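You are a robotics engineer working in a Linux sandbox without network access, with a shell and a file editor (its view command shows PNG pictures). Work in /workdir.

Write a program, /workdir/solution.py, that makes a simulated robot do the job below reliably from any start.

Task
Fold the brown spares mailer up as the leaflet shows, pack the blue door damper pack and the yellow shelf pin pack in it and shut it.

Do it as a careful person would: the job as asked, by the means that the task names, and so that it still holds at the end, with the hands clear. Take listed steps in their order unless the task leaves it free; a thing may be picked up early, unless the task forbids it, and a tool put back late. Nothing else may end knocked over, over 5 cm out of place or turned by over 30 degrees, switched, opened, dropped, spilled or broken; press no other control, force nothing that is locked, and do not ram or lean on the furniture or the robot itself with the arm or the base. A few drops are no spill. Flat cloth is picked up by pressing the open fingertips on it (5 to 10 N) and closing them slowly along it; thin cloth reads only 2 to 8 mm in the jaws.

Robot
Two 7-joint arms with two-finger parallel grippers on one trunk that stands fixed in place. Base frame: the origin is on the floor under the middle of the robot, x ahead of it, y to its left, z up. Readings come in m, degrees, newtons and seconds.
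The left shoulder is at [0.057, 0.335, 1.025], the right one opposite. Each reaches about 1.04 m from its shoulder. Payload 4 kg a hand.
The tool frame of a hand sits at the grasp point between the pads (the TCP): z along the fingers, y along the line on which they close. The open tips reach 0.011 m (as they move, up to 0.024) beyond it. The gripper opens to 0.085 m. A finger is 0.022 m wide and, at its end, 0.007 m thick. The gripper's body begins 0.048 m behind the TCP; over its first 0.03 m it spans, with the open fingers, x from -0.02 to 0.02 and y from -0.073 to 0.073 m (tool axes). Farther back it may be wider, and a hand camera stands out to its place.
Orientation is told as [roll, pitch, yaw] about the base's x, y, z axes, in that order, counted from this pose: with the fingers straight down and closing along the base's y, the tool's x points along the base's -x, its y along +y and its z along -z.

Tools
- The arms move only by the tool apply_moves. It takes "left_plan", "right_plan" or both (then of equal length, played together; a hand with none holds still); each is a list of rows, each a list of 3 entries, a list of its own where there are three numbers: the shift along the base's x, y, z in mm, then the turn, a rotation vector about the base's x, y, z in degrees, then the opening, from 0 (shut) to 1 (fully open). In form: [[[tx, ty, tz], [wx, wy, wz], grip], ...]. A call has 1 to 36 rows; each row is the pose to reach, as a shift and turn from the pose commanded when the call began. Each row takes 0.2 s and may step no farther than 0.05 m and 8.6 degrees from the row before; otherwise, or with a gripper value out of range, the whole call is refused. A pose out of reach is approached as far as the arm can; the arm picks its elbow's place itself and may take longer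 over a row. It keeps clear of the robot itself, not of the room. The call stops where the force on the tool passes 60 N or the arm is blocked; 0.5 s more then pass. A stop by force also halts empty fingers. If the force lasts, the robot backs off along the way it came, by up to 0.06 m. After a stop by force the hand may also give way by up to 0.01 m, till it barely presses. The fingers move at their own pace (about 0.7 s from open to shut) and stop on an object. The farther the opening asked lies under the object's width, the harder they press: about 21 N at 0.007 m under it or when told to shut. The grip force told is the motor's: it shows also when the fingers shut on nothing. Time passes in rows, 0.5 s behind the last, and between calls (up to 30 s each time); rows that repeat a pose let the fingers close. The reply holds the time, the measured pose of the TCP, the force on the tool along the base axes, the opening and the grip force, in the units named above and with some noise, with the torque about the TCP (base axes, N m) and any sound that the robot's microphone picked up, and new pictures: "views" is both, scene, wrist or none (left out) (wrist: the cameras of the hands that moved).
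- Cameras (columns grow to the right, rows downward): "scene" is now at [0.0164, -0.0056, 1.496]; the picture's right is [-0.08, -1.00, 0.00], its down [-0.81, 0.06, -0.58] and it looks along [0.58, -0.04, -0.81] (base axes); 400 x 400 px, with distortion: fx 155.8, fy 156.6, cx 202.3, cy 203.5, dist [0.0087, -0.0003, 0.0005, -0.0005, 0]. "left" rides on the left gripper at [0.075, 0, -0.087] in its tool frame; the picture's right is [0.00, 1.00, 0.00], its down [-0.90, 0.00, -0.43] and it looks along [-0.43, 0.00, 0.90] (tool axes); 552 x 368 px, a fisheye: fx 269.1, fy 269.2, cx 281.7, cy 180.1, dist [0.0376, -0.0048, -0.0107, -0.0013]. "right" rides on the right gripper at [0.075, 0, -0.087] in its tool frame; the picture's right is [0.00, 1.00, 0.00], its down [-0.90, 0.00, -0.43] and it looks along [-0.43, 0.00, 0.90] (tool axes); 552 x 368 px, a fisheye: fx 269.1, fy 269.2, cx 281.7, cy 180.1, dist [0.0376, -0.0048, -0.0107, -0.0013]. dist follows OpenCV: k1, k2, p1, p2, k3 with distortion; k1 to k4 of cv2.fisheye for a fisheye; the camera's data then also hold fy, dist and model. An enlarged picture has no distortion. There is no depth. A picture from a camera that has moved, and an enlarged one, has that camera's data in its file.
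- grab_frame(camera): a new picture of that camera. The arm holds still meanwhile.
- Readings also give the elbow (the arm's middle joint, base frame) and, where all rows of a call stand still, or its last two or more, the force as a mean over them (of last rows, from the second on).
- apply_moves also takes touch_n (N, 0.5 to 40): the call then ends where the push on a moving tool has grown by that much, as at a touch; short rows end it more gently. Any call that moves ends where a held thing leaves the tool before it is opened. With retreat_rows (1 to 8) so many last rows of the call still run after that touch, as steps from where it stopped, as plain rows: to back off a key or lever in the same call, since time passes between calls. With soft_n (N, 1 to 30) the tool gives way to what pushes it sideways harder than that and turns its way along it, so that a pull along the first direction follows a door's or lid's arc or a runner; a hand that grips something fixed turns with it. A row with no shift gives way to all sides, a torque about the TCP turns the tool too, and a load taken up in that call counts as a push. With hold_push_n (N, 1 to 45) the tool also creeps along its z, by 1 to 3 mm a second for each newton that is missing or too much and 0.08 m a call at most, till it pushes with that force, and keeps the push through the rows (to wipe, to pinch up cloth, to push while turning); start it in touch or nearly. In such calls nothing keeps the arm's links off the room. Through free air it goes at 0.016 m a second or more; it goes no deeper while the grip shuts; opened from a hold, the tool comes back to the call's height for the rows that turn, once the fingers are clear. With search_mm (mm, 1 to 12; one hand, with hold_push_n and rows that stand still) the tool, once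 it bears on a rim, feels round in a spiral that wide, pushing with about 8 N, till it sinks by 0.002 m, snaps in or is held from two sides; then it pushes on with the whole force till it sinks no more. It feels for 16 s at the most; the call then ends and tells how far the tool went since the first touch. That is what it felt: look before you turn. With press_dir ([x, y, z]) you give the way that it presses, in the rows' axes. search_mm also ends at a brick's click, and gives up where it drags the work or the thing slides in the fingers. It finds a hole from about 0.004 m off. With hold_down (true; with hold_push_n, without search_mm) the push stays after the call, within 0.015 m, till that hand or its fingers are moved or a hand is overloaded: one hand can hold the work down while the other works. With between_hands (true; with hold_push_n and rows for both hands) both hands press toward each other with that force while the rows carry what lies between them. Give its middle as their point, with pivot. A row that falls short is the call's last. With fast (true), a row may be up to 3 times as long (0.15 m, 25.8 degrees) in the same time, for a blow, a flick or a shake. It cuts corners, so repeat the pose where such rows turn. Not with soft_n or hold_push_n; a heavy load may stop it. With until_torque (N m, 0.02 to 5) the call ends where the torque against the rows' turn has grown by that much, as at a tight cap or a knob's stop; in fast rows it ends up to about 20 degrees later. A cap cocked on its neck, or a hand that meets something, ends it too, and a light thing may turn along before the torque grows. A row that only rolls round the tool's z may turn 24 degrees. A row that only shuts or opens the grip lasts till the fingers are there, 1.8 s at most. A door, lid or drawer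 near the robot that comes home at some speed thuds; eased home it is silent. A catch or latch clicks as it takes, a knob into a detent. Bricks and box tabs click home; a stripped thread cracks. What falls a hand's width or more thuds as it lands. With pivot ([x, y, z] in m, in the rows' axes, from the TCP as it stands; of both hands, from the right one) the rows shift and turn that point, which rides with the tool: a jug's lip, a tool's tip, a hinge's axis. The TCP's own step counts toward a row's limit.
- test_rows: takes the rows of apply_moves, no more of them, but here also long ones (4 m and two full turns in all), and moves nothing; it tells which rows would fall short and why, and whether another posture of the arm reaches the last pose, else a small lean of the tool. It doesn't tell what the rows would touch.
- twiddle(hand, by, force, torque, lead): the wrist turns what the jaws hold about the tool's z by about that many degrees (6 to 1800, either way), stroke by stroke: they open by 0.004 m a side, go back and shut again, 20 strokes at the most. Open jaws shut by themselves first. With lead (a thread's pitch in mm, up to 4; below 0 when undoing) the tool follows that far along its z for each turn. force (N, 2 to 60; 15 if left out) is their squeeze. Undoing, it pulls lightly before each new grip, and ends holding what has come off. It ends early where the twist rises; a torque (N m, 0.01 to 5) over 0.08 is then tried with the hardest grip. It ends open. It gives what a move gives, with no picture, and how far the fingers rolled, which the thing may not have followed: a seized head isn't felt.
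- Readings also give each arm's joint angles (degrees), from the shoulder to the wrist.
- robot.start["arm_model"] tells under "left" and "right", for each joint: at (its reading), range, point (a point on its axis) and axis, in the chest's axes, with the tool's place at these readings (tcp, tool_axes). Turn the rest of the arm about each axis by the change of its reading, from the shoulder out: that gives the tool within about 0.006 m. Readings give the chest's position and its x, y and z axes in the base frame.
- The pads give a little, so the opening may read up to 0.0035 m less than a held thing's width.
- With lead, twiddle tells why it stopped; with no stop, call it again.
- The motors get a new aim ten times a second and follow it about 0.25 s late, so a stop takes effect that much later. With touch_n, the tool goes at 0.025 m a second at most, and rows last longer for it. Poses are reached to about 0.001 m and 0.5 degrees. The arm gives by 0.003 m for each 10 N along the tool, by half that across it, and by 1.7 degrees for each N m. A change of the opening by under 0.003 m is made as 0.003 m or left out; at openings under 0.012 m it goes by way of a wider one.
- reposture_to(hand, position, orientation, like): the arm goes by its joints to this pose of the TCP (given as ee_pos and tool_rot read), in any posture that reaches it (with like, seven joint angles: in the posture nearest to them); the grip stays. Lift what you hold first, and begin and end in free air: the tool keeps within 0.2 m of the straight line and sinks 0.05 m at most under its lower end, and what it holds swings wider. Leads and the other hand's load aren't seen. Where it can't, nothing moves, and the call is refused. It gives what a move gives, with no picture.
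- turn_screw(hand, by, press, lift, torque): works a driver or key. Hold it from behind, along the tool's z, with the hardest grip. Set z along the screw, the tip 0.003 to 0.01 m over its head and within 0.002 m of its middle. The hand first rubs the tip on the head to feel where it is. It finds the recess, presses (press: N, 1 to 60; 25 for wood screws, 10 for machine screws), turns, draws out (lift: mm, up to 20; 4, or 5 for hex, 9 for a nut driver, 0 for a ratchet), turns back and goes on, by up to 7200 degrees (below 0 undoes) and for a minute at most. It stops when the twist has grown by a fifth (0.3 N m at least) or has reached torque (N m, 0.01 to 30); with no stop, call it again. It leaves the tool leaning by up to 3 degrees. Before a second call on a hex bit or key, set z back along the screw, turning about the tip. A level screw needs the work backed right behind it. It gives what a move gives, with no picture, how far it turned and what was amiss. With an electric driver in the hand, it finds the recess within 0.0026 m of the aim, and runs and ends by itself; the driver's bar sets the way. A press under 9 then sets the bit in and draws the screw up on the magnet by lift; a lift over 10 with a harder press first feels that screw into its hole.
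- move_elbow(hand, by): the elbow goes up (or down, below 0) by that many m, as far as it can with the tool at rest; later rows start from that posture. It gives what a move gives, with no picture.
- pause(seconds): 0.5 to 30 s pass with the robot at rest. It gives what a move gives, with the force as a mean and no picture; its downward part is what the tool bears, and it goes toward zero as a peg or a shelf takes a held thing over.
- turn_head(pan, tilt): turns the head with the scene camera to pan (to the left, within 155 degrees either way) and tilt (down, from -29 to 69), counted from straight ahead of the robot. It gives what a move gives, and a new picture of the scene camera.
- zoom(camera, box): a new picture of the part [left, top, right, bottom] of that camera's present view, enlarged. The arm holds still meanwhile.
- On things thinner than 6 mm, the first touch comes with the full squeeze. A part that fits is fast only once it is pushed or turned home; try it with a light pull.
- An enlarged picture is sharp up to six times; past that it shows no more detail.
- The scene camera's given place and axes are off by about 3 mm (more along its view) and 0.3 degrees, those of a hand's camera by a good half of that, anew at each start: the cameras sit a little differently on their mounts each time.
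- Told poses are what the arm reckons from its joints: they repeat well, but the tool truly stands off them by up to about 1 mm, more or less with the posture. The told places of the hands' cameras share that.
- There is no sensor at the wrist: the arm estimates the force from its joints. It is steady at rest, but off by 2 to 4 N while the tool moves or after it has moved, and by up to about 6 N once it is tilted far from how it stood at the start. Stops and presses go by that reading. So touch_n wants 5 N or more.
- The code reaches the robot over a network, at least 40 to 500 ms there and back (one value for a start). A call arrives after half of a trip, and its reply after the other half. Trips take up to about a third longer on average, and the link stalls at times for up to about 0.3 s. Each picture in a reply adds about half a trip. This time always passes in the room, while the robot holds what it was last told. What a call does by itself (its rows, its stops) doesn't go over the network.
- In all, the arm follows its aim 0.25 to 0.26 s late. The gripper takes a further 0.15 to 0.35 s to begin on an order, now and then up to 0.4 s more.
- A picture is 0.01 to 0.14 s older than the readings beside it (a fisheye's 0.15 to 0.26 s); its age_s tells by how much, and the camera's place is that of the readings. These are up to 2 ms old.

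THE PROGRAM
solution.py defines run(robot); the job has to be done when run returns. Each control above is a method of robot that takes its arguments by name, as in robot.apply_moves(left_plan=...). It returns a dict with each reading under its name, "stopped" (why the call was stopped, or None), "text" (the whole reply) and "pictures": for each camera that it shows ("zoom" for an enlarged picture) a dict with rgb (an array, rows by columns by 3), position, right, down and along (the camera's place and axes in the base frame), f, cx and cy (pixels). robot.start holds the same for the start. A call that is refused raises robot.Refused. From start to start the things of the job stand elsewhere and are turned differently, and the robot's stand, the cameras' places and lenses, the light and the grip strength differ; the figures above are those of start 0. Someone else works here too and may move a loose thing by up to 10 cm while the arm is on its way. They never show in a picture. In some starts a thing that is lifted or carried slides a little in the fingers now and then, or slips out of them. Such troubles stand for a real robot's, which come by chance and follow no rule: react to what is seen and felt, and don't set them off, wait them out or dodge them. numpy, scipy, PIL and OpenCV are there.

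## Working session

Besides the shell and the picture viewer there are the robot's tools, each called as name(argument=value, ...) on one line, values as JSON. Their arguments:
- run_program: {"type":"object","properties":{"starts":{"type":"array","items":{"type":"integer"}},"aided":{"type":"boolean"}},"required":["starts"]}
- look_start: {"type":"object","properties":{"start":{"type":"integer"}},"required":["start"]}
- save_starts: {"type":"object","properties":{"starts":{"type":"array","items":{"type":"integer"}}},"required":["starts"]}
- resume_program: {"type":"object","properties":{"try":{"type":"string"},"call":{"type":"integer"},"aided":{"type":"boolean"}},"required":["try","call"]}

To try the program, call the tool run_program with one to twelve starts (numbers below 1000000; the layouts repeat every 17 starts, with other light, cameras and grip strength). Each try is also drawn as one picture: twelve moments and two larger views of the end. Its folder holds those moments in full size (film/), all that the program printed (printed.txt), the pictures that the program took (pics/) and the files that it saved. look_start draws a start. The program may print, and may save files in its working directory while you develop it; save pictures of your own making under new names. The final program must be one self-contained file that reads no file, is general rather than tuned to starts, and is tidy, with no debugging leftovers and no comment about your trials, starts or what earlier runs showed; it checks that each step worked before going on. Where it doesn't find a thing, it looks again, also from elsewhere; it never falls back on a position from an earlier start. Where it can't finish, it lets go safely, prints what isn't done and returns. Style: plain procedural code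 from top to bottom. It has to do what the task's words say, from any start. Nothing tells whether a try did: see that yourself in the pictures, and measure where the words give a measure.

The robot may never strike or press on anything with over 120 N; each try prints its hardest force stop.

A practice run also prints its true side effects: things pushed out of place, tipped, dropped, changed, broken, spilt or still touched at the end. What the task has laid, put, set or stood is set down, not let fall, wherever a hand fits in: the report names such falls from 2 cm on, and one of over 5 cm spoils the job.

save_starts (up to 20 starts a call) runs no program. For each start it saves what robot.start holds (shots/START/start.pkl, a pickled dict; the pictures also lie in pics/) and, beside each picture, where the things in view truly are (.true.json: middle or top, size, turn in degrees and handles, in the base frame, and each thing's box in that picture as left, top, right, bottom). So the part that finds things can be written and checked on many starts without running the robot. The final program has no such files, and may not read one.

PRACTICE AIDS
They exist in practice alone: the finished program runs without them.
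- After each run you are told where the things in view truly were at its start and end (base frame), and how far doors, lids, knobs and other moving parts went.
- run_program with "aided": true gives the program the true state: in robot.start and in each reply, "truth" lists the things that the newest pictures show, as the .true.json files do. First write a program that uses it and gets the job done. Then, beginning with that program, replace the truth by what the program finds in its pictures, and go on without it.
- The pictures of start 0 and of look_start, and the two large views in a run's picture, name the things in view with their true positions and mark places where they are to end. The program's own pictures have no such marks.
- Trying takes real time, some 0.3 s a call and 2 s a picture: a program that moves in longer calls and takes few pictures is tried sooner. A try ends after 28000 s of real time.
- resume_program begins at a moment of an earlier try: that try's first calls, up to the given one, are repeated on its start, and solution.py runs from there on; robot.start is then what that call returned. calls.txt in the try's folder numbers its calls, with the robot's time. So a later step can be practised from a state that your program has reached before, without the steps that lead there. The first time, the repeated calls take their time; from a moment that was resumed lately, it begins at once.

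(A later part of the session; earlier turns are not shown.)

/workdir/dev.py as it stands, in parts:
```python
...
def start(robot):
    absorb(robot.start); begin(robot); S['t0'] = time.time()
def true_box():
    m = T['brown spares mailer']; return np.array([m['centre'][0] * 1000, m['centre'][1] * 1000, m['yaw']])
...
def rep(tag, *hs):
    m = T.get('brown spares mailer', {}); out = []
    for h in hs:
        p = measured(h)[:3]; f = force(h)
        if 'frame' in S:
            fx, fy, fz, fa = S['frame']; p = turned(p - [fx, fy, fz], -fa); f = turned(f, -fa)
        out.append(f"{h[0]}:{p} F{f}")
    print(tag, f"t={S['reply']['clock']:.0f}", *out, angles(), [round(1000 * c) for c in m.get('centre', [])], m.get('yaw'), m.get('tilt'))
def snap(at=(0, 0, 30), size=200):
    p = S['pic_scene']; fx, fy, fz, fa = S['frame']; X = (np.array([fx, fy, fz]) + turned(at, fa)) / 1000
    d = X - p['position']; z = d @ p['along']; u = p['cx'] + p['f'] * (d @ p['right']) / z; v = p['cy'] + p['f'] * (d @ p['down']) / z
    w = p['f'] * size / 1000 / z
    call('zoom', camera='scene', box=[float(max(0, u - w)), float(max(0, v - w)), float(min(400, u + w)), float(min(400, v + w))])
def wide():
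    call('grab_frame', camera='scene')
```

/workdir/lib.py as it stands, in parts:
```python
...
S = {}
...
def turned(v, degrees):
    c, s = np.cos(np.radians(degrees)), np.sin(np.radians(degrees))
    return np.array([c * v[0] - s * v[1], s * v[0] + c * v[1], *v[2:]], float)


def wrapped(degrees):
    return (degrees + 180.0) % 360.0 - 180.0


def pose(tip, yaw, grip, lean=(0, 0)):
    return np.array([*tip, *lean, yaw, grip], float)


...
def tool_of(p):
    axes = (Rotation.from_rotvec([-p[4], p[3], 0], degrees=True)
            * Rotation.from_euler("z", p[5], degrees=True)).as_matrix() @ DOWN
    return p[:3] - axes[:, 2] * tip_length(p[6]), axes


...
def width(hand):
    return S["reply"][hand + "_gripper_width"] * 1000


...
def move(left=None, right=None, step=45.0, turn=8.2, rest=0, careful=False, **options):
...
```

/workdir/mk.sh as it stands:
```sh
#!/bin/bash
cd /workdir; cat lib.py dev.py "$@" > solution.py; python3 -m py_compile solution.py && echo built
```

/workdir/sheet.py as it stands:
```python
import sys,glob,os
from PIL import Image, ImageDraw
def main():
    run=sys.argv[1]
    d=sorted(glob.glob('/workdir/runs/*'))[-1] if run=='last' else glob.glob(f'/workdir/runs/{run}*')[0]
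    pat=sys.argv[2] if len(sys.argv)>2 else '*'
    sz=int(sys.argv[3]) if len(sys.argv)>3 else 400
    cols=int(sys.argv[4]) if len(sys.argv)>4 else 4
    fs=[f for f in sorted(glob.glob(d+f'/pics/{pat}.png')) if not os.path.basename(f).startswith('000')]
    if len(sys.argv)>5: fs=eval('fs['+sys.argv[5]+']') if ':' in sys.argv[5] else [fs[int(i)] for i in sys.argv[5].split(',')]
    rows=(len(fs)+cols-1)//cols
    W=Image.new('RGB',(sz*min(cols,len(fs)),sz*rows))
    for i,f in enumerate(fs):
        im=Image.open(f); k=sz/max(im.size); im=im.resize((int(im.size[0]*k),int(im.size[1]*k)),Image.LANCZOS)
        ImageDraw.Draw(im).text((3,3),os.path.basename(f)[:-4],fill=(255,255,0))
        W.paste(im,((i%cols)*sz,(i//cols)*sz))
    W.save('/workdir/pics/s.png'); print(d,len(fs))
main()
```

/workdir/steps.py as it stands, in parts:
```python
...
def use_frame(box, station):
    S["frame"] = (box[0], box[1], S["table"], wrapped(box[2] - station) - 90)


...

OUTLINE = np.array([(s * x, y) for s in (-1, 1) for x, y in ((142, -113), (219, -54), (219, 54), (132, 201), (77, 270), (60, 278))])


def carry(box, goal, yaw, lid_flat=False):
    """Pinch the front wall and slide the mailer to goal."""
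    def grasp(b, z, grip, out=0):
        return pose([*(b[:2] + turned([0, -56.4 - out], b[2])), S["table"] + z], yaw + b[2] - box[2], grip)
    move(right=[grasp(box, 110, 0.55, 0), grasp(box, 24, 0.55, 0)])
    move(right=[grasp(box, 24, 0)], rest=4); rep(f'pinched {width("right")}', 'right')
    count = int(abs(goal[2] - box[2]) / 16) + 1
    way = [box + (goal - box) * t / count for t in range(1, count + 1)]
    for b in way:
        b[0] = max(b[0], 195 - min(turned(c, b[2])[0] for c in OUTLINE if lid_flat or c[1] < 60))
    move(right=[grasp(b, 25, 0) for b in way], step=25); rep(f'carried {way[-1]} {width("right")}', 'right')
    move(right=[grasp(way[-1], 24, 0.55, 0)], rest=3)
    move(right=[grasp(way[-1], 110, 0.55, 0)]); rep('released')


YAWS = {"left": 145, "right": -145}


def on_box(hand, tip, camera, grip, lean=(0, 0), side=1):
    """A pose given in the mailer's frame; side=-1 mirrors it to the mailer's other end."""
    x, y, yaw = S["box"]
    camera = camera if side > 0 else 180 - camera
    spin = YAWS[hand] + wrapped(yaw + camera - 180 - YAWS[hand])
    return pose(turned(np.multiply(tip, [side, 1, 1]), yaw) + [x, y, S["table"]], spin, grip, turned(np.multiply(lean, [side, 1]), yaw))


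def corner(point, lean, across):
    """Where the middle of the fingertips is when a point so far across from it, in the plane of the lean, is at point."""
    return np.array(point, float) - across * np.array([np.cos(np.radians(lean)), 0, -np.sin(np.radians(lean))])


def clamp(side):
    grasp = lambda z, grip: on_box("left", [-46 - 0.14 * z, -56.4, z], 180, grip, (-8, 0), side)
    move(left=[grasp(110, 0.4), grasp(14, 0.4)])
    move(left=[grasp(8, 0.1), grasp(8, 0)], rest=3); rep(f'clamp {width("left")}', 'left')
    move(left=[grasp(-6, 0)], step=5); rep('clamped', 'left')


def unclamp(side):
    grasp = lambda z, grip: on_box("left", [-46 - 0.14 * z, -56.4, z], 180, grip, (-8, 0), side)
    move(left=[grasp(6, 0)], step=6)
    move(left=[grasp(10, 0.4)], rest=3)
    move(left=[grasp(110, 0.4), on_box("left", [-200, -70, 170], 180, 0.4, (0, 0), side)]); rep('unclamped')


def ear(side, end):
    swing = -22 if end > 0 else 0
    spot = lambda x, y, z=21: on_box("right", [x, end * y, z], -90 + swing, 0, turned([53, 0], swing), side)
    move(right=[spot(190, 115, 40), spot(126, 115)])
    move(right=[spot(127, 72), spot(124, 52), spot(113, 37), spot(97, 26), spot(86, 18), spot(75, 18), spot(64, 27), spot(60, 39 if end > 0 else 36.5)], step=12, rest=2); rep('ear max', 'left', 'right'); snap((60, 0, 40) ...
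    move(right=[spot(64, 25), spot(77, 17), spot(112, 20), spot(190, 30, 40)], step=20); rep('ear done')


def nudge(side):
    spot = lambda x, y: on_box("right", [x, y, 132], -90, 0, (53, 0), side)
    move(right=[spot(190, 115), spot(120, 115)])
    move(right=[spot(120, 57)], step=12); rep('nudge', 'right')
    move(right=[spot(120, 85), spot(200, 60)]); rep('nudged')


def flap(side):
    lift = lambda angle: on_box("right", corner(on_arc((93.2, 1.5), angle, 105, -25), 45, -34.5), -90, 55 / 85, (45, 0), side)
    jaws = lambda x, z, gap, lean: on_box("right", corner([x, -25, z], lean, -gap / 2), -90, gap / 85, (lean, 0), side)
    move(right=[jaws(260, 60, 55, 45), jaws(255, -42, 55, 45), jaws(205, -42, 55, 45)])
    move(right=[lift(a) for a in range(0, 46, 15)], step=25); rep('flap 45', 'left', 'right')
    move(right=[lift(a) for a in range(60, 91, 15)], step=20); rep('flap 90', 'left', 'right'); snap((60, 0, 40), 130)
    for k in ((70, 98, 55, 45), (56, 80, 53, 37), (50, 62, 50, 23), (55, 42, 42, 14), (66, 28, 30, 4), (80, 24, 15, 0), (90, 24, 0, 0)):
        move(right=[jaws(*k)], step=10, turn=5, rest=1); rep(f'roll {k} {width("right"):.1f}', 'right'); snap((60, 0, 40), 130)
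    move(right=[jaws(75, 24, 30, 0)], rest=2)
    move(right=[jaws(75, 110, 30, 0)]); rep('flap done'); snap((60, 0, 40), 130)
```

resume_program(try="022_start16", call=53, aided=true)

```text
start 16: the program ran to its end; ended at 211 s after 41 calls; force stops 0; side effects: none; picture: runs/023_start16/film.png
truly, at the start (base frame, m): brown spares mailer middle [0.507, -0.06, 0.731], turned 1.0 degrees; blue door damper pack middle [0.81, -0.031, 0.738], turned -29.0 degrees; brown spares mailer inside top [0.507, -0.056, 0.733], turned 1.0 degrees; yellow shelf pin pack middle [0.802, 0.067, 0.738], turned -17.0 degrees; mailer leaflet middle [0.55, 0.333, 0.987], turned 0.0 degrees; brown spares mailer tuck flap middle [0.502, 0.191, 0.731], turned to -0.0 degrees (shut 90.0, open 0.0); brown spares mailer lid middle [0.504, 0.111, 0.731], turned to -0.0 degrees (shut 90.0, open 0.0); brown spares mailer right lid wing middle [0.607, 0.114, 0.731], turned to 0.0 degrees (shut 90.0, open 0.0); brown spares mailer left lid wing middle [0.4, 0.109, 0.731], turned to 0.0 degrees (shut 90.0, open 0.0); brown spares mailer back wall middle [0.505, 0.027, 0.731], turned to -0.0 degrees (shut 90.0, open 0.0); brown spares mailer front wall middle [0.509, -0.145, 0.731], turned to 0.0 degrees (shut 90.0, open 0.0); brown spares mailer right back ear middle [0.62, 0.027, 0.731], turned to 0.0 degrees (shut 90.0, open 0.0); brown spares mailer left back ear middle [0.391, 0.023, 0.731], turned to 0.0 degrees (shut 90.0, open 0.0); brown spares mailer left front ear middle [0.394, -0.147, 0.731], turned to -0.0 degrees (shut 90.0, open 0.0); brown spares mailer right front ear middle [0.624, -0.142, 0.731], turned to -0.0 degrees (shut 90.0, open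 0.0); brown spares mailer left outer wall middle [0.384, -0.062, 0.731], turned to -0.0 degrees (shut 90.0, open 0.0)
truly, at the end (base frame, m): brown spares mailer middle [0.48, -0.045, 0.731], turned 90.0 degrees; blue door damper pack middle [0.81, -0.031, 0.738], turned -29.0 degrees; brown spares mailer inside top [0.476, -0.045, 0.733], turned 90.0 degrees; yellow shelf pin pack middle [0.802, 0.067, 0.738], turned -17.0 degrees; brown spares mailer left wall top middle [0.48, -0.135, 0.791], turned to 78.4 degrees (shut 90.0, open 0.0); brown spares mailer left lid wing middle [0.424, -0.149, 0.846], turned to 0.5 degrees (shut 90.0, open 0.0); brown spares mailer left inner wall middle [0.48, -0.132, 0.763], turned to 100.7 degrees (shut 90.0, open 0.0); brown spares mailer left outer wall middle [0.48, -0.139, 0.761], turned to 89.6 degrees (shut 90.0, open 0.0); brown spares mailer left back ear middle [0.449, -0.135, 0.759], turned to 89.5 degrees (shut 90.0, open 0.0); brown spares mailer lid middle [0.424, -0.045, 0.845], turned to -1.9 degrees (shut 90.0, open 0.0); brown spares mailer tuck flap middle [0.424, -0.045, 0.926], turned to 1.1 degrees (shut 90.0, open 0.0); brown spares mailer front wall middle [0.536, -0.045, 0.761], turned to 90.1 degrees (shut 90.0, open 0.0); brown spares mailer back wall middle [0.424, -0.045, 0.761], turned to 91.2 degrees (shut 90.0, open 0.0); mailer leaflet middle [0.55, 0.333, 0.987], turned 0.0 degrees; brown spares mailer right lid wing middle [0.424, 0.059, 0.846], turned to 0.0 degrees (shut 90.0, open 0.0); brown spares mailer right front ear middle [0.554, 0.062, 0.76], turned to -44.7 degrees (shut 90.0, open 0.0)
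truly, parts that move: brown spares mailer tuck flap turns from 90 (shut) to 0 (open) degrees: -0 at the start, -0 to 1.1 on the way, 1.1 at the end; brown spares mailer lid turns from 90 (shut) to 0 (open) degrees: -0 at the start, -15.9 to 0.6 on the way, -1.9 at the end; brown spares mailer right lid wing turns from 90 (shut) to 0 (open) degrees: 0 at the start, 0 to 0.1 on the way, 0 at the end; brown spares mailer left lid wing turns from 90 (shut) to 0 (open) degrees: 0 at the start, 0 to 3.1 on the way, 0.5 at the end; brown spares mailer back wall turns from 90 (shut) to 0 (open) degrees: -0 at the start, -0 to 162.3 on the way, 91.2 at the end; brown spares mailer front wall turns from 90 (shut) to 0 (open) degrees: 0 at the start, 0 to 91.1 on the way, 90.1 at the end; brown spares mailer right back ear turns from 90 (shut) to 0 (open) degrees: 0 at the start, -78 to 0.2 on the way, -42.5 at the end; brown spares mailer left back ear turns from 90 (shut) to 0 (open) degrees: 0 at the start, -78 to 170.1 on the way, 89.5 at the end
-45 [480, -46, 732] 90.0 0
clamped t=148 l:[-45.6  58.2   6.6] F[-7.6 -6.1 22.6] BW=95 FW=90 LFE=-45 lid=-3 RBE=-42 RFE=-45 [482, -47, 732] 90.0 0
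ear max t=157 l:[-45.5  59.6   6.1] F[-6.8 -3.7 21.1] r:[ 60.6 -38.5  20.3] F[ 0.4 -0.7  1.6] BW=81 FW=90 LBE=170 LFE=-45 lid=-3 RFE=-45 [483, -48, 732] 90.0 0
ear done t=160 BW=81 FW=90 LBE=94 LFE=-45 RBE=-42 RFE=-45 [483, -48, 732] 90.0 0
ear max t=167 l:[-45.2  59.9   6. ] F[-6.5 -3.1 20.8] r:[59.7 35.3 21. ] F[-1.5 -3.4  1.9] BW=81 FW=90 LBE=94 LFE=161 RBE=-42 RFE=-45 [483, -48, 732] 90.0 0
ear done t=170 BW=81 FW=91 LBE=94 LFE=86 RBE=-42 RFE=-45 [483, -48, 732] 90.0 0
nudge t=174 r:[120.  -56.9 131.4] F[-1.2 -3.7  0.8] BW=92 FW=91 LBE=94 LFE=86 LLW=3 RBE=-42 RFE=-45 TF=1 [484, -48, 732] 90.0 1
nudged t=176 BW=92 FW=91 LFE=86 LLW=1 lid=-2 RBE=-42 RFE=-45 [484, -48, 732] 90.0 0
flap 45 t=182 l:[-45.2  60.2   6.2] F[-5.9 -2.4 20.3] r:[193.5  25.7  49.7] F[-0.8 -0.9  0.3] BW=92 FW=91 LBE=94 LFE=86 LIW=7 LLW=1 LOW=42 LWT=8 RBE=-42 RFE=-45 [484, -48, 732] 90.0 0
flap 90 t=184 l:[-45.2  60.2   6.2] F[-5.7 -2.3 20.1] r:[119.5  24.8  81.6] F[-0.3 -1.8  0.4] BW=91 FW=91 LBE=94 LFE=89 LIW=6 LOW=86 LWT=7 RBE=-42 RFE=-45 [484, -48, 732] 90.0 0
roll (70, 98, 55, 45) 55.2 t=186 r:[91.1 24.7 78.3] F[ 1.8 -1.1  2.9] BW=91 FW=91 LBE=94 LFE=90 LIW=13 LOW=90 LWT=23 lid=-2 RFE=-45 [484, -48, 731] 90.0 0
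roll (56, 80, 53, 37) 52.8 t=189 r:[77.7 24.9 64.3] F[-0.8 -1.9  2.8] BW=91 FW=91 LBE=94 LFE=90 LIW=12 LOW=90 LWT=55 lid=-2 RFE=-45 [484, -48, 731] 90.0 0
roll (50, 62, 50, 23) 49.6 t=191 r:[73.3 24.7 52. ] F[ 0.5 -0.4  1.6] BW=91 FW=91 LBE=94 LFE=90 LIW=11 LOW=90 LWT=81 lid=-2 RFE=-45 [484, -48, 732] 90.0 0
roll (55, 42, 42, 14) 42.4 t=193 r:[75.8 25.6 38.2] F[ 1.  -0.8  5.3] BW=91 FW=91 LBE=94 LFE=90 LIW=19 LOW=90 LWT=99 lid=-2 RFE=-45 [484, -48, 731] 90.0 0
roll (66, 28, 30, 4) 30.8 t=195 r:[81.3 25.6 27.4] F[-0.2  1.   1.5] BW=91 FW=91 LBE=93 LFE=90 LIW=47 LOW=90 LWT=99 lid=-2 RFE=-45 [484, -48, 731] 90.0 0
roll (80, 24, 15, 0) 21.2 t=198 r:[86.8 24.5 24.1] F[-1.7 -2.9  2.6] BW=91 FW=91 LBE=90 LFE=90 LIW=68 LOW=89 LWT=94 lid=-2 RFE=-45 [484, -48, 732] 90.0 0
roll (90, 24, 0, 0) 9.6 t=200 r:[92.4 24.6 25.3] F[ 1.  -1.6  4.1] BW=91 FW=91 LBE=90 LFE=90 LIW=110 LOW=90 LWT=70 lid=-2 RFE=-45 [484, -48, 732] 90.0 0
flap done t=204 BW=91 FW=91 LBE=90 LFE=90 LIW=101 LOW=90 LWT=78 lid=-2 RFE=-45 [484, -49, 732] 90.0 0
unclamped t=210 BW=91 FW=90 LBE=90 LFE=90 LIW=101 LOW=90 LWT=78 lid=-2 TF=1 [480, -45, 731] 90.0 0
251.61409044265747
```

```bash
cd /workdir && cut -c1-220 runs/023*/printed.txt | head -3;  grep -i -n "click\|sound\|>" runs/023*/printed.txt; ls runs/023*/film; python3 - <<'EOF'
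from PIL import Image
im=Image.open('/workdir/runs/023_start16/film.png'); print(im.size)
EOF
python3 sheet.py last '*zoom' 400 4 4,6,8,10
```

```text
clamp 2.8 t=147 l:[-47.2  56.6   7.4] F[-2.   0.6  1.3] BW=95 FW=90 LFE=-45 lid=-3 RBE=-42 RFE=-45 [480, -46, 732] 90.0 0
clamped t=148 l:[-45.6  58.2   6.6] F[-7.6 -6.1 22.6] BW=95 FW=90 LFE=-45 lid=-3 RBE=-42 RFE=-45 [482, -47, 732] 90.0 0
ear max t=157 l:[-45.5  59.6   6.1] F[-6.8 -3.7 21.1] r:[ 60.6 -38.5  20.3] F[ 0.4 -0.7  1.6] BW=81 FW=90 LBE=170 LFE=-45 lid=-3 RFE=-45 [483, -48, 732] 90.0 0
00_77s.png
01_90s.png
02_98s.png
03_110s.png
04_123s.png
05_131s.png
06_133s.png
07_142s.png
08_160s.png
09_182s.png
10_193s.png
11_211s.png
(1280, 1000)
/workdir/runs/023_start16 4
```

View /workdir/pics/s.png

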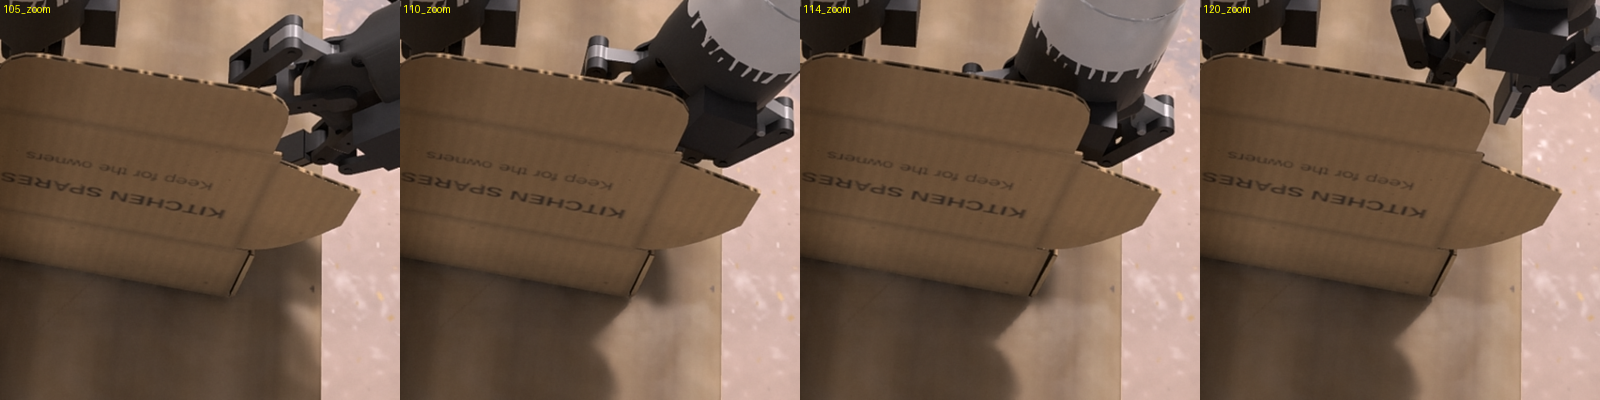

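```bash
cd /workdir
python3 - <<'EOF'
s=open('steps.py').read()
a=s.index('OUTLINE ='); b=s.index('YAWS =')
s=s[:a]+'''OUTLINE = np.array([(s * x, y) for s in (-1, 1) for x, y in ((142, -113), (219, -54), (219, 54), (132, 201), (77, 270), (60, 278))])


def carry(goal, lid_flat=False):
    """Pinch the front wall and slide the mailer to goal."""
    box = S["box"].copy()
    turn = wrapped(goal[2] - box[2])
    options = [(yaw, t) for t in {turn, turn - 360 * np.sign(turn) if abs(turn) > 150 else turn} for yaw in box[2] % 180 + np.array([-360, -180, 0])]
    yaw, turn = min(options, key=lambda o: max(abs(o[0] + 150), abs(o[0] + o[1] + 150)))
    goal = np.array([*goal[:2], box[2] + turn])
    def grasp(b, z, grip):
        return pose([*(b[:2] + turned([0, -56.4], b[2])), S["table"] + z], yaw + b[2] - box[2], grip)
    high = 110 if lid_flat else 260
    now = S["aim"]["right"]
    move(right=[pose([*now[:2], max(now[2], S["table"] + high)], now[5], 0.55), grasp(box, high, 0.55), grasp(box, 24, 0.55)])
    move(right=[grasp(box, 24, 0)], rest=4); rep(f'pinched {width("right")}', 'right')
    count = int(abs(turn) / 16) + 1
    way = [box + (goal - box) * t / count for t in range(1, count + 1)]
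    for b in way:
        b[0] = max(b[0], 195 - min(turned(c, b[2])[0] for c in OUTLINE if lid_flat or c[1] < 60))
    move(right=[grasp(b, 25, 0) for b in way], step=25); rep(f'carried {way[-1]} {width("right")}', 'right')
    move(right=[grasp(way[-1], 24, 0.55)], rest=3)
    move(right=[grasp(way[-1], 110, 0.55)]); rep('released')
    S["box"] = way[-1]


'''+s[b:]
s=s.replace('''    move(right=[jaws(75, 110, 30, 0)]); rep('flap done'); snap((60, 0, 40), 130)
''','''    move(right=[jaws(75, 80, 30, 0)]); rep('flap done')
    seat(side)


def seat(side):
    spot = lambda z: on_box("right", [88, -20, z], -90, 0, (0, 0), side)
    move(right=[spot(85)], rest=3)
    move(right=[spot(66)])
    for z in (60, 57, 54):
        move(right=[spot(z)], step=3); rep(f'seat {z}', 'right')
    move(right=[spot(110)]); rep('seated')
''').replace("; snap((60, 0, 40), 130)","")
open('steps.py','w').write(s)
EOF
cat > e10.py <<'EOF'

def run(robot):
    start(robot); S['table'] = 730; edge = -197
    wide(); S['box'] = true_box(); use_frame(true_box(), 90); side = -1
    seat(side); print(S['reply'].keys())
    carry(np.array([470, edge + 150, -90]))
    wide(); S['box'] = true_box(); use_frame(true_box(), -90); side = 1
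    move(right=[on_box('right', [200, -60, 120], -90, 0, (20, 0), side)], left=[on_box('left', [-200, -70, 170], 180, 0.4, (0, 0), side)])
    clamp(side)
    ear(side, 1); ear(side, -1); nudge(side)
    flap(side)
    unclamp(side)
    move(right=[on_box('right', [220, -60, 160], -90, 0, (0, 0), side)])
    wide(); snap((0, 0, 60), 170); rep('end')
    print(time.time() - S['t0'])
EOF
./mk.sh steps.py e10.py; tail -2 runs/023*/calls.txt
```

```text
built
93 207.4 s apply_moves
94 210.4 s apply_moves
```

resume_program(try="023_start16", call=94, aided=true)

```text
start 16: the program ran to its end; ended at 313 s after 52 calls; force stops 0; side effects: none; picture: runs/024_start16/film.png
truly, at the start (base frame, m): brown spares mailer middle [0.507, -0.06, 0.731], turned 1.0 degrees; blue door damper pack middle [0.81, -0.031, 0.738], turned -29.0 degrees; brown spares mailer inside top [0.507, -0.056, 0.733], turned 1.0 degrees; yellow shelf pin pack middle [0.802, 0.067, 0.738], turned -17.0 degrees; mailer leaflet middle [0.55, 0.333, 0.987], turned 0.0 degrees; brown spares mailer tuck flap middle [0.502, 0.191, 0.731], turned to -0.0 degrees (shut 90.0, open 0.0); brown spares mailer lid middle [0.504, 0.111, 0.731], turned to -0.0 degrees (shut 90.0, open 0.0); brown spares mailer right lid wing middle [0.607, 0.114, 0.731], turned to 0.0 degrees (shut 90.0, open 0.0); brown spares mailer left lid wing middle [0.4, 0.109, 0.731], turned to 0.0 degrees (shut 90.0, open 0.0); brown spares mailer back wall middle [0.505, 0.027, 0.731], turned to -0.0 degrees (shut 90.0, open 0.0); brown spares mailer front wall middle [0.509, -0.145, 0.731], turned to 0.0 degrees (shut 90.0, open 0.0); brown spares mailer right back ear middle [0.62, 0.027,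 0.731], turned to 0.0 degrees (shut 90.0, open 0.0); brown spares mailer left back ear middle [0.391, 0.023, 0.731], turned to 0.0 degrees (shut 90.0, open 0.0); brown spares mailer left front ear middle [0.394, -0.147, 0.731], turned to -0.0 degrees (shut 90.0, open 0.0); brown spares mailer right front ear middle [0.624, -0.142, 0.731], turned to -0.0 degrees (shut 90.0, open 0.0); brown spares mailer left outer wall middle [0.384, -0.062, 0.731], turned to -0.0 degrees (shut 90.0, open 0.0)
truly, at the end (base frame, m): brown spares mailer middle [0.471, -0.048, 0.731], turned -90.0 degrees; blue door damper pack middle [0.81, -0.031, 0.738], turned -29.0 degrees; brown spares mailer inside top [0.475, -0.048, 0.733], turned -90.0 degrees; yellow shelf pin pack middle [0.802, 0.067, 0.738], turned -17.0 degrees; brown spares mailer right inner wall middle [0.471, -0.164, 0.799], turned to 35.1 degrees (shut 90.0, open 0.0); brown spares mailer right wall top middle [0.471, -0.184, 0.774], turned to 55.6 degrees (shut 90.0, open 0.0); brown spares mailer left lid wing middle [0.527, 0.056, 0.846], turned to 0.5 degrees (shut 90.0, open 0.0); brown spares mailer right lid wing middle [0.526, -0.151, 0.846], turned to 0.9 degrees (shut 90.0, open 0.0); brown spares mailer left wall top middle [0.471, 0.043, 0.791], turned to 83.1 degrees (shut 90.0, open 0.0); brown spares mailer right outer wall middle [0.471, -0.163, 0.751], turned to 41.7 degrees (shut 90.0, open 0.0); brown spares mailer right front ear middle [0.439, -0.138, 0.76], turned to 88.8 degrees (shut 90.0, open 0.0); brown spares mailer left outer wall middle [0.471, 0.046, 0.761], turned to 89.6 degrees (shut 90.0, open 0.0); brown spares mailer left inner wall middle [0.471, 0.039, 0.762], turned to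 96.1 degrees (shut 90.0, open 0.0); brown spares mailer left back ear middle [0.502, 0.043, 0.759], turned to 89.5 degrees (shut 90.0, open 0.0); brown spares mailer right back ear middle [0.502, -0.137, 0.759], turned to 90.0 degrees (shut 90.0, open 0.0); mailer leaflet middle [0.55, 0.333, 0.987], turned 0.0 degrees
truly, parts that move: brown spares mailer tuck flap turns from 90 (shut) to 0 (open) degrees: -0 at the start, -0 to 1.1 on the way, 1.1 at the end; brown spares mailer lid turns from 90 (shut) to 0 (open) degrees: -0 at the start, -3 to 2.9 on the way, -1.9 at the end; brown spares mailer right lid wing turns from 90 (shut) to 0 (open) degrees: 0 at the start, 0 to 7 on the way, 0.9 at the end; brown spares mailer left lid wing turns from 90 (shut) to 0 (open) degrees: 0 at the start, 0 to 3.1 on the way, 0.5 at the end; brown spares mailer back wall turns from 90 (shut) to 0 (open) degrees: -0 at the start, -0 to 95.2 on the way, 91.2 at the end; brown spares mailer front wall turns from 90 (shut) to 0 (open) degrees: 0 at the start, 0 to 91.1 on the way, 89.9 at the end; brown spares mailer right back ear turns from 90 (shut) to 0 (open) degrees: 0 at the start, -42.6 to 170.7 on the way, 90 at the end; brown spares mailer left back ear turns from 90 (shut) to 0 (open) degrees: 0 at the start, -42.5 to 170.1 on the way, 89.5 at the end
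45.5 -54.1   7.6] F[-7.6 -3.4 25.9] r:[119.5 -24.6  82.7] F[-0.  -1.   0.4] FW=90 LBE=90 LFE=90 LIW=96 LOW=90 LWT=83 RBE=90 RFE=89 RIW=6 RLW=1 ROW=86 RWT=6 [472, -49, 732] -90.0 0
roll (70, 98, 55, 45) 55.6 t=280 r:[ 89.9 -25.   79. ] F[ 2.  -2.3 -0.1] FW=90 LBE=90 LFE=90 LIW=96 LOW=90 LWT=83 RBE=90 RFE=90 RIW=13 RLW=1 ROW=90 RWT=24 [472, -49, 732] -90.0 0
roll (56, 80, 53, 37) 52.8 t=282 r:[ 77.  -25.4  64.8] F[-1.3 -2.7  2.7] FW=90 LBE=90 LFE=90 LIW=96 LOW=90 LWT=83 RBE=90 RFE=90 RIW=13 RLW=1 ROW=90 RWT=54 [472, -49, 732] -90.0 0
roll (50, 62, 50, 23) 50.0 t=284 r:[ 73.4 -24.9  52.4] F[ 0.9 -0.4  2. ] FW=90 LBE=90 LFE=90 LIW=96 LOW=90 LWT=83 RBE=90 RFE=90 RIW=12 RLW=1 ROW=90 RWT=80 [472, -49, 732] -90.0 0
roll (55, 42, 42, 14) 42.4 t=286 r:[ 76.1 -24.3  38.4] F[0.1 1.4 4.9] FW=90 LBE=90 LFE=90 LIW=96 LOW=90 LWT=83 RBE=90 RFE=90 RIW=18 RLW=1 ROW=90 RWT=100 [472, -49, 732] -90.0 0
roll (66, 28, 30, 4) 28.0 t=287 r:[ 82.8 -24.6  27.9] F[1.5 0.5 0.2] FW=90 LBE=90 LFE=90 LIW=96 LOW=90 LWT=83 RBE=90 RFE=90 RIW=50 RLW=1 ROW=90 RWT=99 [472, -49, 732] -90.0 0
roll (80, 24, 15, 0) 21.2 t=289 r:[ 86.9 -24.9  25.4] F[-0.7  0.6  1.6] FW=90 LBE=90 LFE=90 LIW=96 LOW=90 LWT=83 RBE=90 RFE=90 RIW=64 RLW=1 ROW=89 RWT=97 [472, -49, 732] -90.0 0
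roll (90, 24, 0, 0) 20.8 t=290 r:[ 87.2 -24.9  24.8] F[-4.   0.4  1.9] FW=90 LBE=90 LFE=90 LIW=96 LOW=90 LWT=83 RBE=90 RFE=90 RIW=68 RLW=1 ROW=89 RWT=94 [472, -49, 732] -90.0 0
flap done t=293 FW=90 LBE=90 LFE=90 LIW=96 LOW=90 LWT=83 RBE=89 RFE=89 RIW=38 RLW=1 ROW=59 RWT=62 [473, -49, 732] -90.0 0
   > STOP stopped in row 2 (right hand): the held thing left the tool; the commanded pose is now the measured one
seat 60 t=300 r:[ 87.4 -19.7  63. ] F[-2.1 -0.7  9.1] FW=90 LBE=90 LFE=90 LIW=96 LOW=90 LWT=83 RBE=90 RFE=89 RIW=46 RLW=1 ROW=33 RWT=79 [473, -50, 732] -90.0 0
seat 57 t=301 r:[ 87.6 -19.6  62.8] F[-1.2 -1.9 15.6] FW=90 LBE=90 LFE=90 LIW=96 LOW=90 LWT=83 RBE=90 RFE=90 RIW=48 RLW=1 ROW=33 RWT=77 [473, -50, 731] -90.0 0
seat 54 t=302 r:[ 87.7 -19.5  62.7] F[-0.5 -2.7 19.9] FW=90 LBE=90 LFE=90 LIW=96 LOW=90 LWT=83 RBE=90 RFE=90 RIW=49 RLW=1 ROW=33 RWT=76 [473, -50, 731] -90.0 0
seated t=304 FW=90 LBE=90 LFE=90 LIW=96 LOW=90 LWT=83 lid=-2 RBE=90 RFE=89 RIW=35 RLW=1 RWT=56 [473, -50, 732] -90.0 0
unclamped t=310 BW=91 FW=90 LWT=83 lid=-2 RBE=90 RFE=89 RIW=35 RLW=1 ROW=42 RWT=56 TF=1 [471, -48, 731] -90.0 0
end t=311 LBE=90 LFE=90 LIW=96 LOW=90 LWT=83 RBE=90 RFE=89 RIW=35 RLW=1 ROW=42 RWT=56 [471, -48, 731] -90.0 0
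323.86145186424255
```

```bash
cd /workdir && cut -c1-250 runs/024*/printed.txt | head -19; cat -n runs/024*/calls.txt | sed -n 118,140p | cut -c8-; python3 sheet.py last '*zoom' 500 1
```

```text
   >  heard: click, click
seat 60 t=215 r:[87.6 20.5 62.7] F[-0.  -0.1  4.9] BW=91 FW=90 LBE=90 LFE=90 LIW=98 LOW=90 LWT=81 lid=-2 TF=1 [480, -45, 731] 90.0 0
seat 57 t=216 r:[87.  20.6 62.2] F[ 0.3 -2.1  9. ] BW=91 FW=90 LBE=90 LFE=90 LIW=98 LOW=90 LWT=81 lid=-2 TF=1 [480, -45, 731] 90.0 0
seat 54 t=217 r:[86.7 20.6 61.9] F[ 0.2 -3.8 14.7] BW=91 FW=90 LBE=90 LFE=90 LIW=96 LOW=90 LWT=83 lid=-2 TF=1 [480, -45, 731] 90.0 0
seated t=219 BW=91 FW=90 LBE=90 LFE=90 LIW=96 LOW=90 LWT=83 lid=-2 TF=1 [480, -45, 731] 90.0 0
dict_keys(['stopped', 'text', 'clock', 'left_ee_pos', 'left_tool_rot', 'left_contact_force', 'left_ft_torque', 'left_gripper_width', 'left_finger_force', 'left_joint angles', 'left_elbow', 'right_ee_pos', 'right_tool_rot', 'right_contact_force', 'rig
pinched 2.8 t=226 r:[ 0.1 57.3 23.8] F[-0.3 -0.8 -1.3] BW=91 FW=90 LBE=90 LFE=90 LIW=96 LOW=90 LWT=83 lid=-2 RFE=-45 [481, -45, 732] 90.0 0
carried [470. -47. 270.] 2.8 t=232 r:[  2.6 -66.2  24.7] F[ 0.5  1.  -0.2] BW=91 FW=90 LBE=90 LFE=90 LIW=96 LOW=90 LWT=83 lid=-2 RFE=-45 [470, -47, 733] -90.0 0
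released t=236 BW=91 FW=90 LBE=90 LFE=90 LIW=96 LOW=90 LWT=83 lid=-2 RFE=-45 TF=1 [470, -47, 731] -90.0 0
clamp 2.8 t=245 l:[-47.8 -56.1   8.4] F[-2.5  0.5  0.9] BW=91 FW=90 LBE=90 LFE=90 LIW=96 LOW=90 LWT=83 lid=-2 RFE=-45 [470, -47, 732] -90.0 0
clamped t=246 l:[-47.6 -55.9   8.4] F[-12.4  -5.4  29.9] BW=91 FW=90 LBE=90 LFE=90 LIW=96 LOW=90 LWT=83 lid=-2 RFE=-45 [470, -47, 732] -90.0 0
ear max t=254 l:[-46.8 -55.8   8.2] F[-11.1  -4.3  28.7] r:[59.9 39.4 21. ] F[-2.3 -4.  -1.1] BW=91 FW=90 LBE=90 LFE=90 LIW=96 LOW=90 LWT=83 RBE=171 RFE=-45 [471, -48, 732] -90.0 0
ear done t=256 BW=91 FW=90 LBE=90 LFE=90 LIW=96 LOW=90 LWT=83 RBE=90 [471, -48, 732] -90.0 0
ear max t=263 l:[-46.2 -55.2   8.1] F[-10.1  -3.9  27.8] r:[ 59.9 -36.1  21.7] F[-1.  -3.1  0.7] BW=91 FW=90 LBE=90 LFE=90 LIW=96 LOW=90 LWT=83 RBE=90 RFE=168 [471, -48, 732] -90.0 0
ear done t=266 BW=91 FW=90 LBE=90 LFE=90 LIW=96 LOW=90 LWT=83 RBE=90 RFE=89 [471, -48, 732] -90.0 0
nudge t=270 r:[119.9  57.3 132.9] F[-0.3 -0.8  1.2] BW=91 FW=90 LBE=90 LFE=90 LIW=96 LOW=90 LWT=83 lid=3 RBE=90 RFE=89 RLW=7 [471, -49, 732] -90.0 1
nudged t=271 BW=91 FW=90 LBE=90 LFE=90 LIW=96 LOW=90 LWT=83 lid=-2 RFE=89 RLW=1 [471, -49, 732] -90.0 0
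flap 45 t=276 l:[-45.8 -54.2   7.5] F[-8.  -3.5 25.9] r:[192.9 -24.8  50.2] F[-0.6 -2.9 -0.9] BW=91 FW=90 LBE=90 LFE=90 LIW=96 LOW=90 LWT=83 RBE=90 RFE=89 RIW=7 ROW=42 RWT=8 [472, -49, 732] -90.0 0
flap 90 t=278 l:[-45.5 -54.1   7.6] F[-7.6 -3.4 25.9] r:[119.5 -24.6  82.7] F[-0.  -1.   0.4] FW=90 LBE=90 LFE=90 LIW=96 LOW=90 LWT=83 RBE=90 RFE=89 RIW=6 RLW=1 ROW=86 RWT=6 [472, -49, 732] -90.0 0
118 265.9 s apply_moves
119 268.0 s apply_moves
120 269.9 s apply_moves
121 271.3 s apply_moves
122 274.0 s apply_moves
123 276.4 s apply_moves
124 278.5 s apply_moves
125 280.3 s apply_moves
126 281.8 s apply_moves
127 284.0 s apply_moves
128 285.9 s apply_moves
129 287.4 s apply_moves
130 289.2 s apply_moves
131 290.5 s apply_moves
132 291.9 s apply_moves
133 293.2 s apply_moves
134 294.9 s apply_moves
135 296.0 s apply_moves
136 298.2 s apply_moves
137 300.1 s apply_moves
138 301.2 s apply_moves
139 302.2 s apply_moves
140 303.6 s apply_moves
/workdir/runs/024_start16 1
```

View /workdir/pics/s.png

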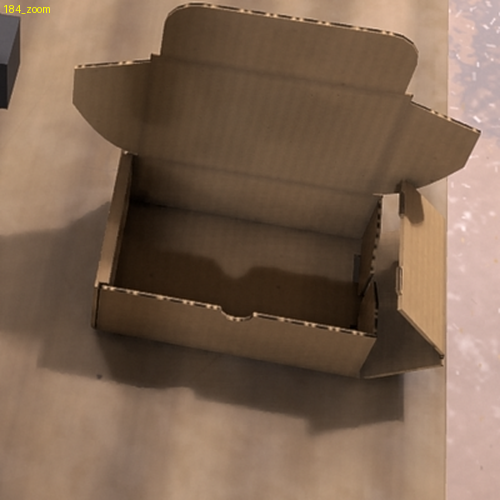

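```bash
cd /workdir
cat > e11.py <<'EOF'

def run(robot):
    start(robot); S['table'] = 730; edge = -197; side = 1
    S['box'] = np.array([470, -47, -90.]); use_frame(S['box'], -90)
    S['aim']['left'] = on_box("left", [-46 + 0.84, -56.4, -6], 180, 0, (-8, 0), side)
    jaws = lambda x, z, gap, lean: on_box("right", corner([x, -25, z], lean, -gap / 2), -90, gap / 85, (lean, 0), side)
    for k in ((60, 28, 36, 6), (64, 17, 32, 0), (70, 10, 26, 0), (79, 9, 16, 0), (90, 9, 0, 0)):
        move(right=[jaws(*k)], step=10, turn=5, rest=2); rep(f'roll {k} {width("right"):.1f} {S["reply"]["right_finger_force"]}', 'right')
    move(right=[jaws(75, 12, 30, 0)], rest=2)
    move(right=[jaws(75, 80, 30, 0)]); rep('flap done')
    seat(side)
    unclamp(side)
    move(right=[on_box('right', [220, -60, 160], -90, 0, (0, 0), side)])
    wide(); snap((0, 0, 60), 170); rep('end')
    print(time.time() - S['t0'])
EOF
./mk.sh steps.py e11.py
```

```text
built
```

resume_program(try="024_start16", call=128, aided=true)

```text
start 16: the program ran to its end; ended at 320 s after 20 calls; force stops 0; side effects: none; picture: runs/025_start16/film.png
truly, at the start (base frame, m): brown spares mailer middle [0.507, -0.06, 0.731], turned 1.0 degrees; blue door damper pack middle [0.81, -0.031, 0.738], turned -29.0 degrees; brown spares mailer inside top [0.507, -0.056, 0.733], turned 1.0 degrees; yellow shelf pin pack middle [0.802, 0.067, 0.738], turned -17.0 degrees; mailer leaflet middle [0.55, 0.333, 0.987], turned 0.0 degrees; brown spares mailer tuck flap middle [0.502, 0.191, 0.731], turned to -0.0 degrees (shut 90.0, open 0.0); brown spares mailer lid middle [0.504, 0.111, 0.731], turned to -0.0 degrees (shut 90.0, open 0.0); brown spares mailer right lid wing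 middle [0.607, 0.114, 0.731], turned to 0.0 degrees (shut 90.0, open 0.0); brown spares mailer left lid wing middle [0.4, 0.109, 0.731], turned to 0.0 degrees (shut 90.0, open 0.0); brown spares mailer back wall middle [0.505, 0.027, 0.731], turned to -0.0 degrees (shut 90.0, open 0.0); brown spares mailer front wall middle [0.509, -0.145, 0.731], turned to 0.0 degrees (shut 90.0, open 0.0); brown spares mailer right back ear middle [0.62, 0.027, 0.731], turned to 0.0 degrees (shut 90.0, open 0.0); brown spares mailer left back ear middle [0.391, 0.023, 0.731], turned to 0.0 degrees (shut 90.0, open 0.0); brown spares mailer left front ear middle [0.394, -0.147, 0.731], turned to -0.0 degrees (shut 90.0, open 0.0); brown spares mailer right front ear middle [0.624, -0.142, 0.731], turned to -0.0 degrees (shut 90.0, open 0.0); brown spares mailer left outer wall middle [0.384, -0.062, 0.731], turned to -0.0 degrees (shut 90.0, open 0.0)
truly, at the end (base frame, m): brown spares mailer middle [0.47, -0.048, 0.731], turned -90.0 degrees; blue door damper pack middle [0.81, -0.031, 0.738], turned -29.0 degrees; brown spares mailer inside top [0.474, -0.048, 0.733], turned -90.0 degrees; yellow shelf pin pack middle [0.802, 0.067, 0.738], turned -17.0 degrees; brown spares mailer right lid wing middle [0.527, -0.152, 0.846], turned to 0.8 degrees (shut 90.0, open 0.0); brown spares mailer left lid wing middle [0.527, 0.055, 0.846], turned to 0.5 degrees (shut 90.0, open 0.0); brown spares mailer left wall top middle [0.471, 0.042, 0.791], turned to 83.1 degrees (shut 90.0, open 0.0); brown spares mailer right wall top middle [0.47, -0.139, 0.79], turned to 92.2 degrees (shut 90.0, open 0.0); brown spares mailer left front ear middle [0.439, 0.042, 0.76], turned to 89.5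 degrees (shut 90.0, open 0.0); brown spares mailer right front ear middle [0.439, -0.139, 0.76], turned to 89.5 degrees (shut 90.0, open 0.0); brown spares mailer left outer wall middle [0.471, 0.045, 0.761], turned to 89.6 degrees (shut 90.0, open 0.0); brown spares mailer right outer wall middle [0.47, -0.142, 0.761], turned to 89.5 degrees (shut 90.0, open 0.0); brown spares mailer left inner wall middle [0.471, 0.038, 0.762], turned to 96.1 degrees (shut 90.0, open 0.0); brown spares mailer right inner wall middle [0.47, -0.135, 0.761], turned to 87.1 degrees (shut 90.0, open 0.0); brown spares mailer right back ear middle [0.501, -0.139, 0.759], turned to 89.5 degrees (shut 90.0, open 0.0); mailer leaflet middle [0.55, 0.333, 0.987], turned 0.0 degrees
truly, parts that move: brown spares mailer tuck flap turns from 90 (shut) to 0 (open) degrees: -0 at the start, -0 to 1.1 on the way, 1.1 at the end; brown spares mailer lid turns from 90 (shut) to 0 (open) degrees: -0 at the start, -2.1 to 3.5 on the way, -1.9 at the end; brown spares mailer right lid wing turns from 90 (shut) to 0 (open) degrees: 0 at the start, 0 to 6.8 on the way, 0.8 at the end; brown spares mailer left lid wing turns from 90 (shut) to 0 (open) degrees: 0 at the start, 0 to 0.5 on the way, 0.5 at the end; brown spares mailer back wall turns from 90 (shut) to 0 (open) degrees: -0 at the start, -0 to 91.3 on the way, 90.7 at the end; brown spares mailer front wall turns from 90 (shut) to 0 (open) degrees: 0 at the start, 0 to 90.3 on the way, 89.9 at the end; brown spares mailer right back ear turns from 90 (shut) to 0 (open) degrees: 0 at the start, -42.5 to 169.9 on the way, 89.5 at the end; brown spares mailer left back ear turns from 90 (shut) to 0 (open) degrees: 0 at the start, 0 to 0 on the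 way, 0 at the end
   > STOP stopped in row 4 (right hand): the held thing left the tool; the commanded pose is now the measured one
roll (60, 28, 36, 6) 36.8 2.0 t=291 r:[ 78.4 -24.5  26.5] F[1.2 0.5 2.2] BW=91 FW=90 LIW=96 LOW=90 LWT=83 lid=-2 RBE=90 RFE=90 RIW=40 RLW=1 ROW=90 RWT=99 [473, -49, 732] -90.0 0
roll (64, 17, 32, 0) 32.8 2.7 t=293 r:[ 80.3 -25.   18.1] F[2.9 1.5 1. ] BW=91 FW=90 LIW=96 LOW=90 LWT=83 lid=-2 RBE=90 RFE=90 RIW=52 RLW=1 ROW=90 RWT=99 [473, -49, 732] -90.0 0
roll (70, 10, 26, 0) 27.6 3.9 t=295 r:[ 83.3 -25.   11.7] F[2.1 1.2 3.1] BW=91 FW=90 LIW=96 LOW=90 LWT=83 lid=-2 RBE=90 RFE=90 RIW=61 RLW=1 ROW=90 RWT=98 [473, -49, 732] -90.0 0
roll (79, 9, 16, 0) 22.0 19.9 t=298 r:[ 86.4 -25.   11.2] F[2.8 1.4 5.1] BW=91 FW=90 LIW=96 LOW=90 LWT=83 lid=-2 RBE=90 RFE=89 RIW=82 RLW=1 ROW=89 RWT=84 [473, -49, 732] -90.0 0
roll (90, 9, 0, 0) 9.2 25.8 t=299 r:[ 92.5 -25.1  10.7] F[6.  0.3 5.5] BW=91 FW=90 LIW=96 LOW=90 LWT=83 lid=-2 RBE=90 RFE=90 RIW=109 RLW=1 ROW=90 RWT=71 [473, -49, 732] -90.0 0
flap done t=302 BW=91 FW=90 LIW=96 LOW=90 LWT=83 lid=-2 RBE=90 RFE=90 RIW=99 RLW=1 ROW=90 RWT=80 [473, -49, 732] -90.0 0
   >  heard: click, click
seat 60 t=307 r:[ 86.6 -19.7  62.6] F[-1.9 -0.4  5.4] BW=91 FW=90 LIW=96 LOW=90 LWT=83 lid=-2 RBE=90 RFE=90 RIW=99 RLW=1 ROW=90 RWT=80 [473, -50, 732] -90.0 0
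seat 57 t=308 r:[ 85.8 -19.6  61.9] F[-0.9 -1.5 10.7] BW=91 FW=90 LIW=96 LOW=90 LWT=83 lid=-2 RBE=90 RFE=90 RIW=99 RLW=1 ROW=90 RWT=80 [473, -50, 731] -90.0 0
seat 54 t=309 r:[ 85.6 -19.7  60. ] F[-0.5 -1.8 12.7] BW=91 FW=90 LIW=96 LOW=90 LWT=83 lid=-2 RBE=90 RFE=90 RIW=88 RLW=1 ROW=90 RWT=92 [473, -50, 731] -90.0 0
seated t=310 BW=91 FW=90 LIW=96 LOW=90 LWT=83 lid=-2 RBE=90 RFE=90 RIW=87 RLW=1 ROW=90 RWT=92 [473, -50, 732] -90.0 0
unclamped t=317 BW=91 FW=90 LWT=83 lid=-2 RBE=90 RFE=90 RIW=87 RLW=1 ROW=90 RWT=92 TF=1 [470, -48, 731] -90.0 0
end t=318 LFE=90 LIW=96 LOW=90 LWT=83 RBE=90 RFE=90 RIW=87 RLW=1 ROW=90 RWT=92 [470, -48, 731] -90.0 0
138.59936428070068
```

```bash
cd /workdir
python3 - <<'EOF'
s=open('steps.py').read()
s=s.replace("(66, 28, 30, 4), (80, 24, 15, 0), (90, 24, 0, 0)):","(60, 28, 36, 6), (64, 17, 32, 0), (70, 10, 26, 0), (79, 9, 16, 0), (90, 9, 0, 0)):").replace("jaws(75, 24, 30, 0)","jaws(75, 12, 30, 0)")
s+='''

def wing(side):
    hold = lambda z, grip: on_box("left", [5 - 0.18 * (z - 150), 56.4, z], 180, grip, (-10, 0), side)
    spot = lambda x, y: on_box("right", [x, y, 128], -90, 0, (65, 0), side)
    move(left=[on_box("left", [-200, -70, 270], 180, 0.5, (0, 0), side), hold(270, 0.5), hold(156, 0.5)], right=[spot(200, -20), spot(190, 95), spot(119, 95)])
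    move(left=[hold(152, 0)], rest=4); rep(f'lid held {width("left")}', 'left')
    move(left=[hold(146, 0)], step=5); rep('pressed', 'left')
    move(right=[spot(119, 72), spot(117, 52), spot(106, 37)], step=12); rep('wing 45', 'left', 'right')
    move(right=[spot(90, 26), spot(78, 18), spot(67, 18), spot(56, 27), spot(52, 39)], step=12, rest=2); rep('wing max', 'left', 'right'); snap((0, 0, 100), 170)
    move(right=[spot(56, 25), spot(69, 10), spot(90, -15), spot(190, -30)], step=20); rep('wing done')
    move(left=[hold(156, 0.5)], rest=3)
    move(left=[hold(270, 0.5), on_box("left", [-200, -70, 270], 180, 0.5, (0, 0), side)]); rep('let go')


def reach(hand, poses):
    place0, axes0 = tool_of(S["aim"][hand]); rows = []
    for p in poses:
        place, axes = tool_of(p)
        rows.append([(place - place0).tolist(), Rotation.from_matrix(axes @ axes0.T).as_rotvec(degrees=True).tolist(), float(p[6])])
    print(hand, S['robot'].test_rows(**{hand + '_plan': rows})['text'][:600])
'''
open('steps.py','w').write(s)
EOF
cat > e12.py <<'EOF'

def run(robot):
    start(robot); S['table'] = 730; edge = -197; side = 1
    wide(); S['box'] = true_box(); use_frame(S['box'], -90)
    wing(1)
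    move(right=[on_box('right', [200, -70, 200], -90, 0, (0, 0), side)])
    carry(np.array([470, edge + 150, 90]))
    wide(); S['box'] = true_box(); use_frame(S['box'], 90); side = -1
    move(right=[on_box('right', [200, -70, 160], -90, 0, (20, 0), side)])
    wing(-1)
    move(right=[on_box('right', [200, -70, 200], -90, 0, (0, 0), side)])
    carry(np.array([470, edge + 130, 0]))
    wide(); S['box'] = true_box(); use_frame(S['box'], 0); snap((0, 0, 100), 170); rep('end')
    arc = lambda hand, x, cam, a: on_box(hand, [x, 56.4 - 15 * np.sin(np.radians(a)), 170 + 15 * np.cos(np.radians(a))], cam, 0, (0, -a))
    reach('right', [arc('right', 45, 0, a) for a in range(0, 111, 10)])
    S['box'][2] = -90
    reach('right', [arc('right', 45, 0, a) for a in range(0, 111, 10)])
    reach('left', [arc('left', -45, 180, a) for a in range(0, 111, 10)])
    print(time.time() - S['t0'])
EOF
./mk.sh steps.py e12.py; tail -3 runs/025*/calls.txt
```

```text
built
146 318.3 s apply_moves
147 318.7 s grab_frame
148 319.3 s zoom
```

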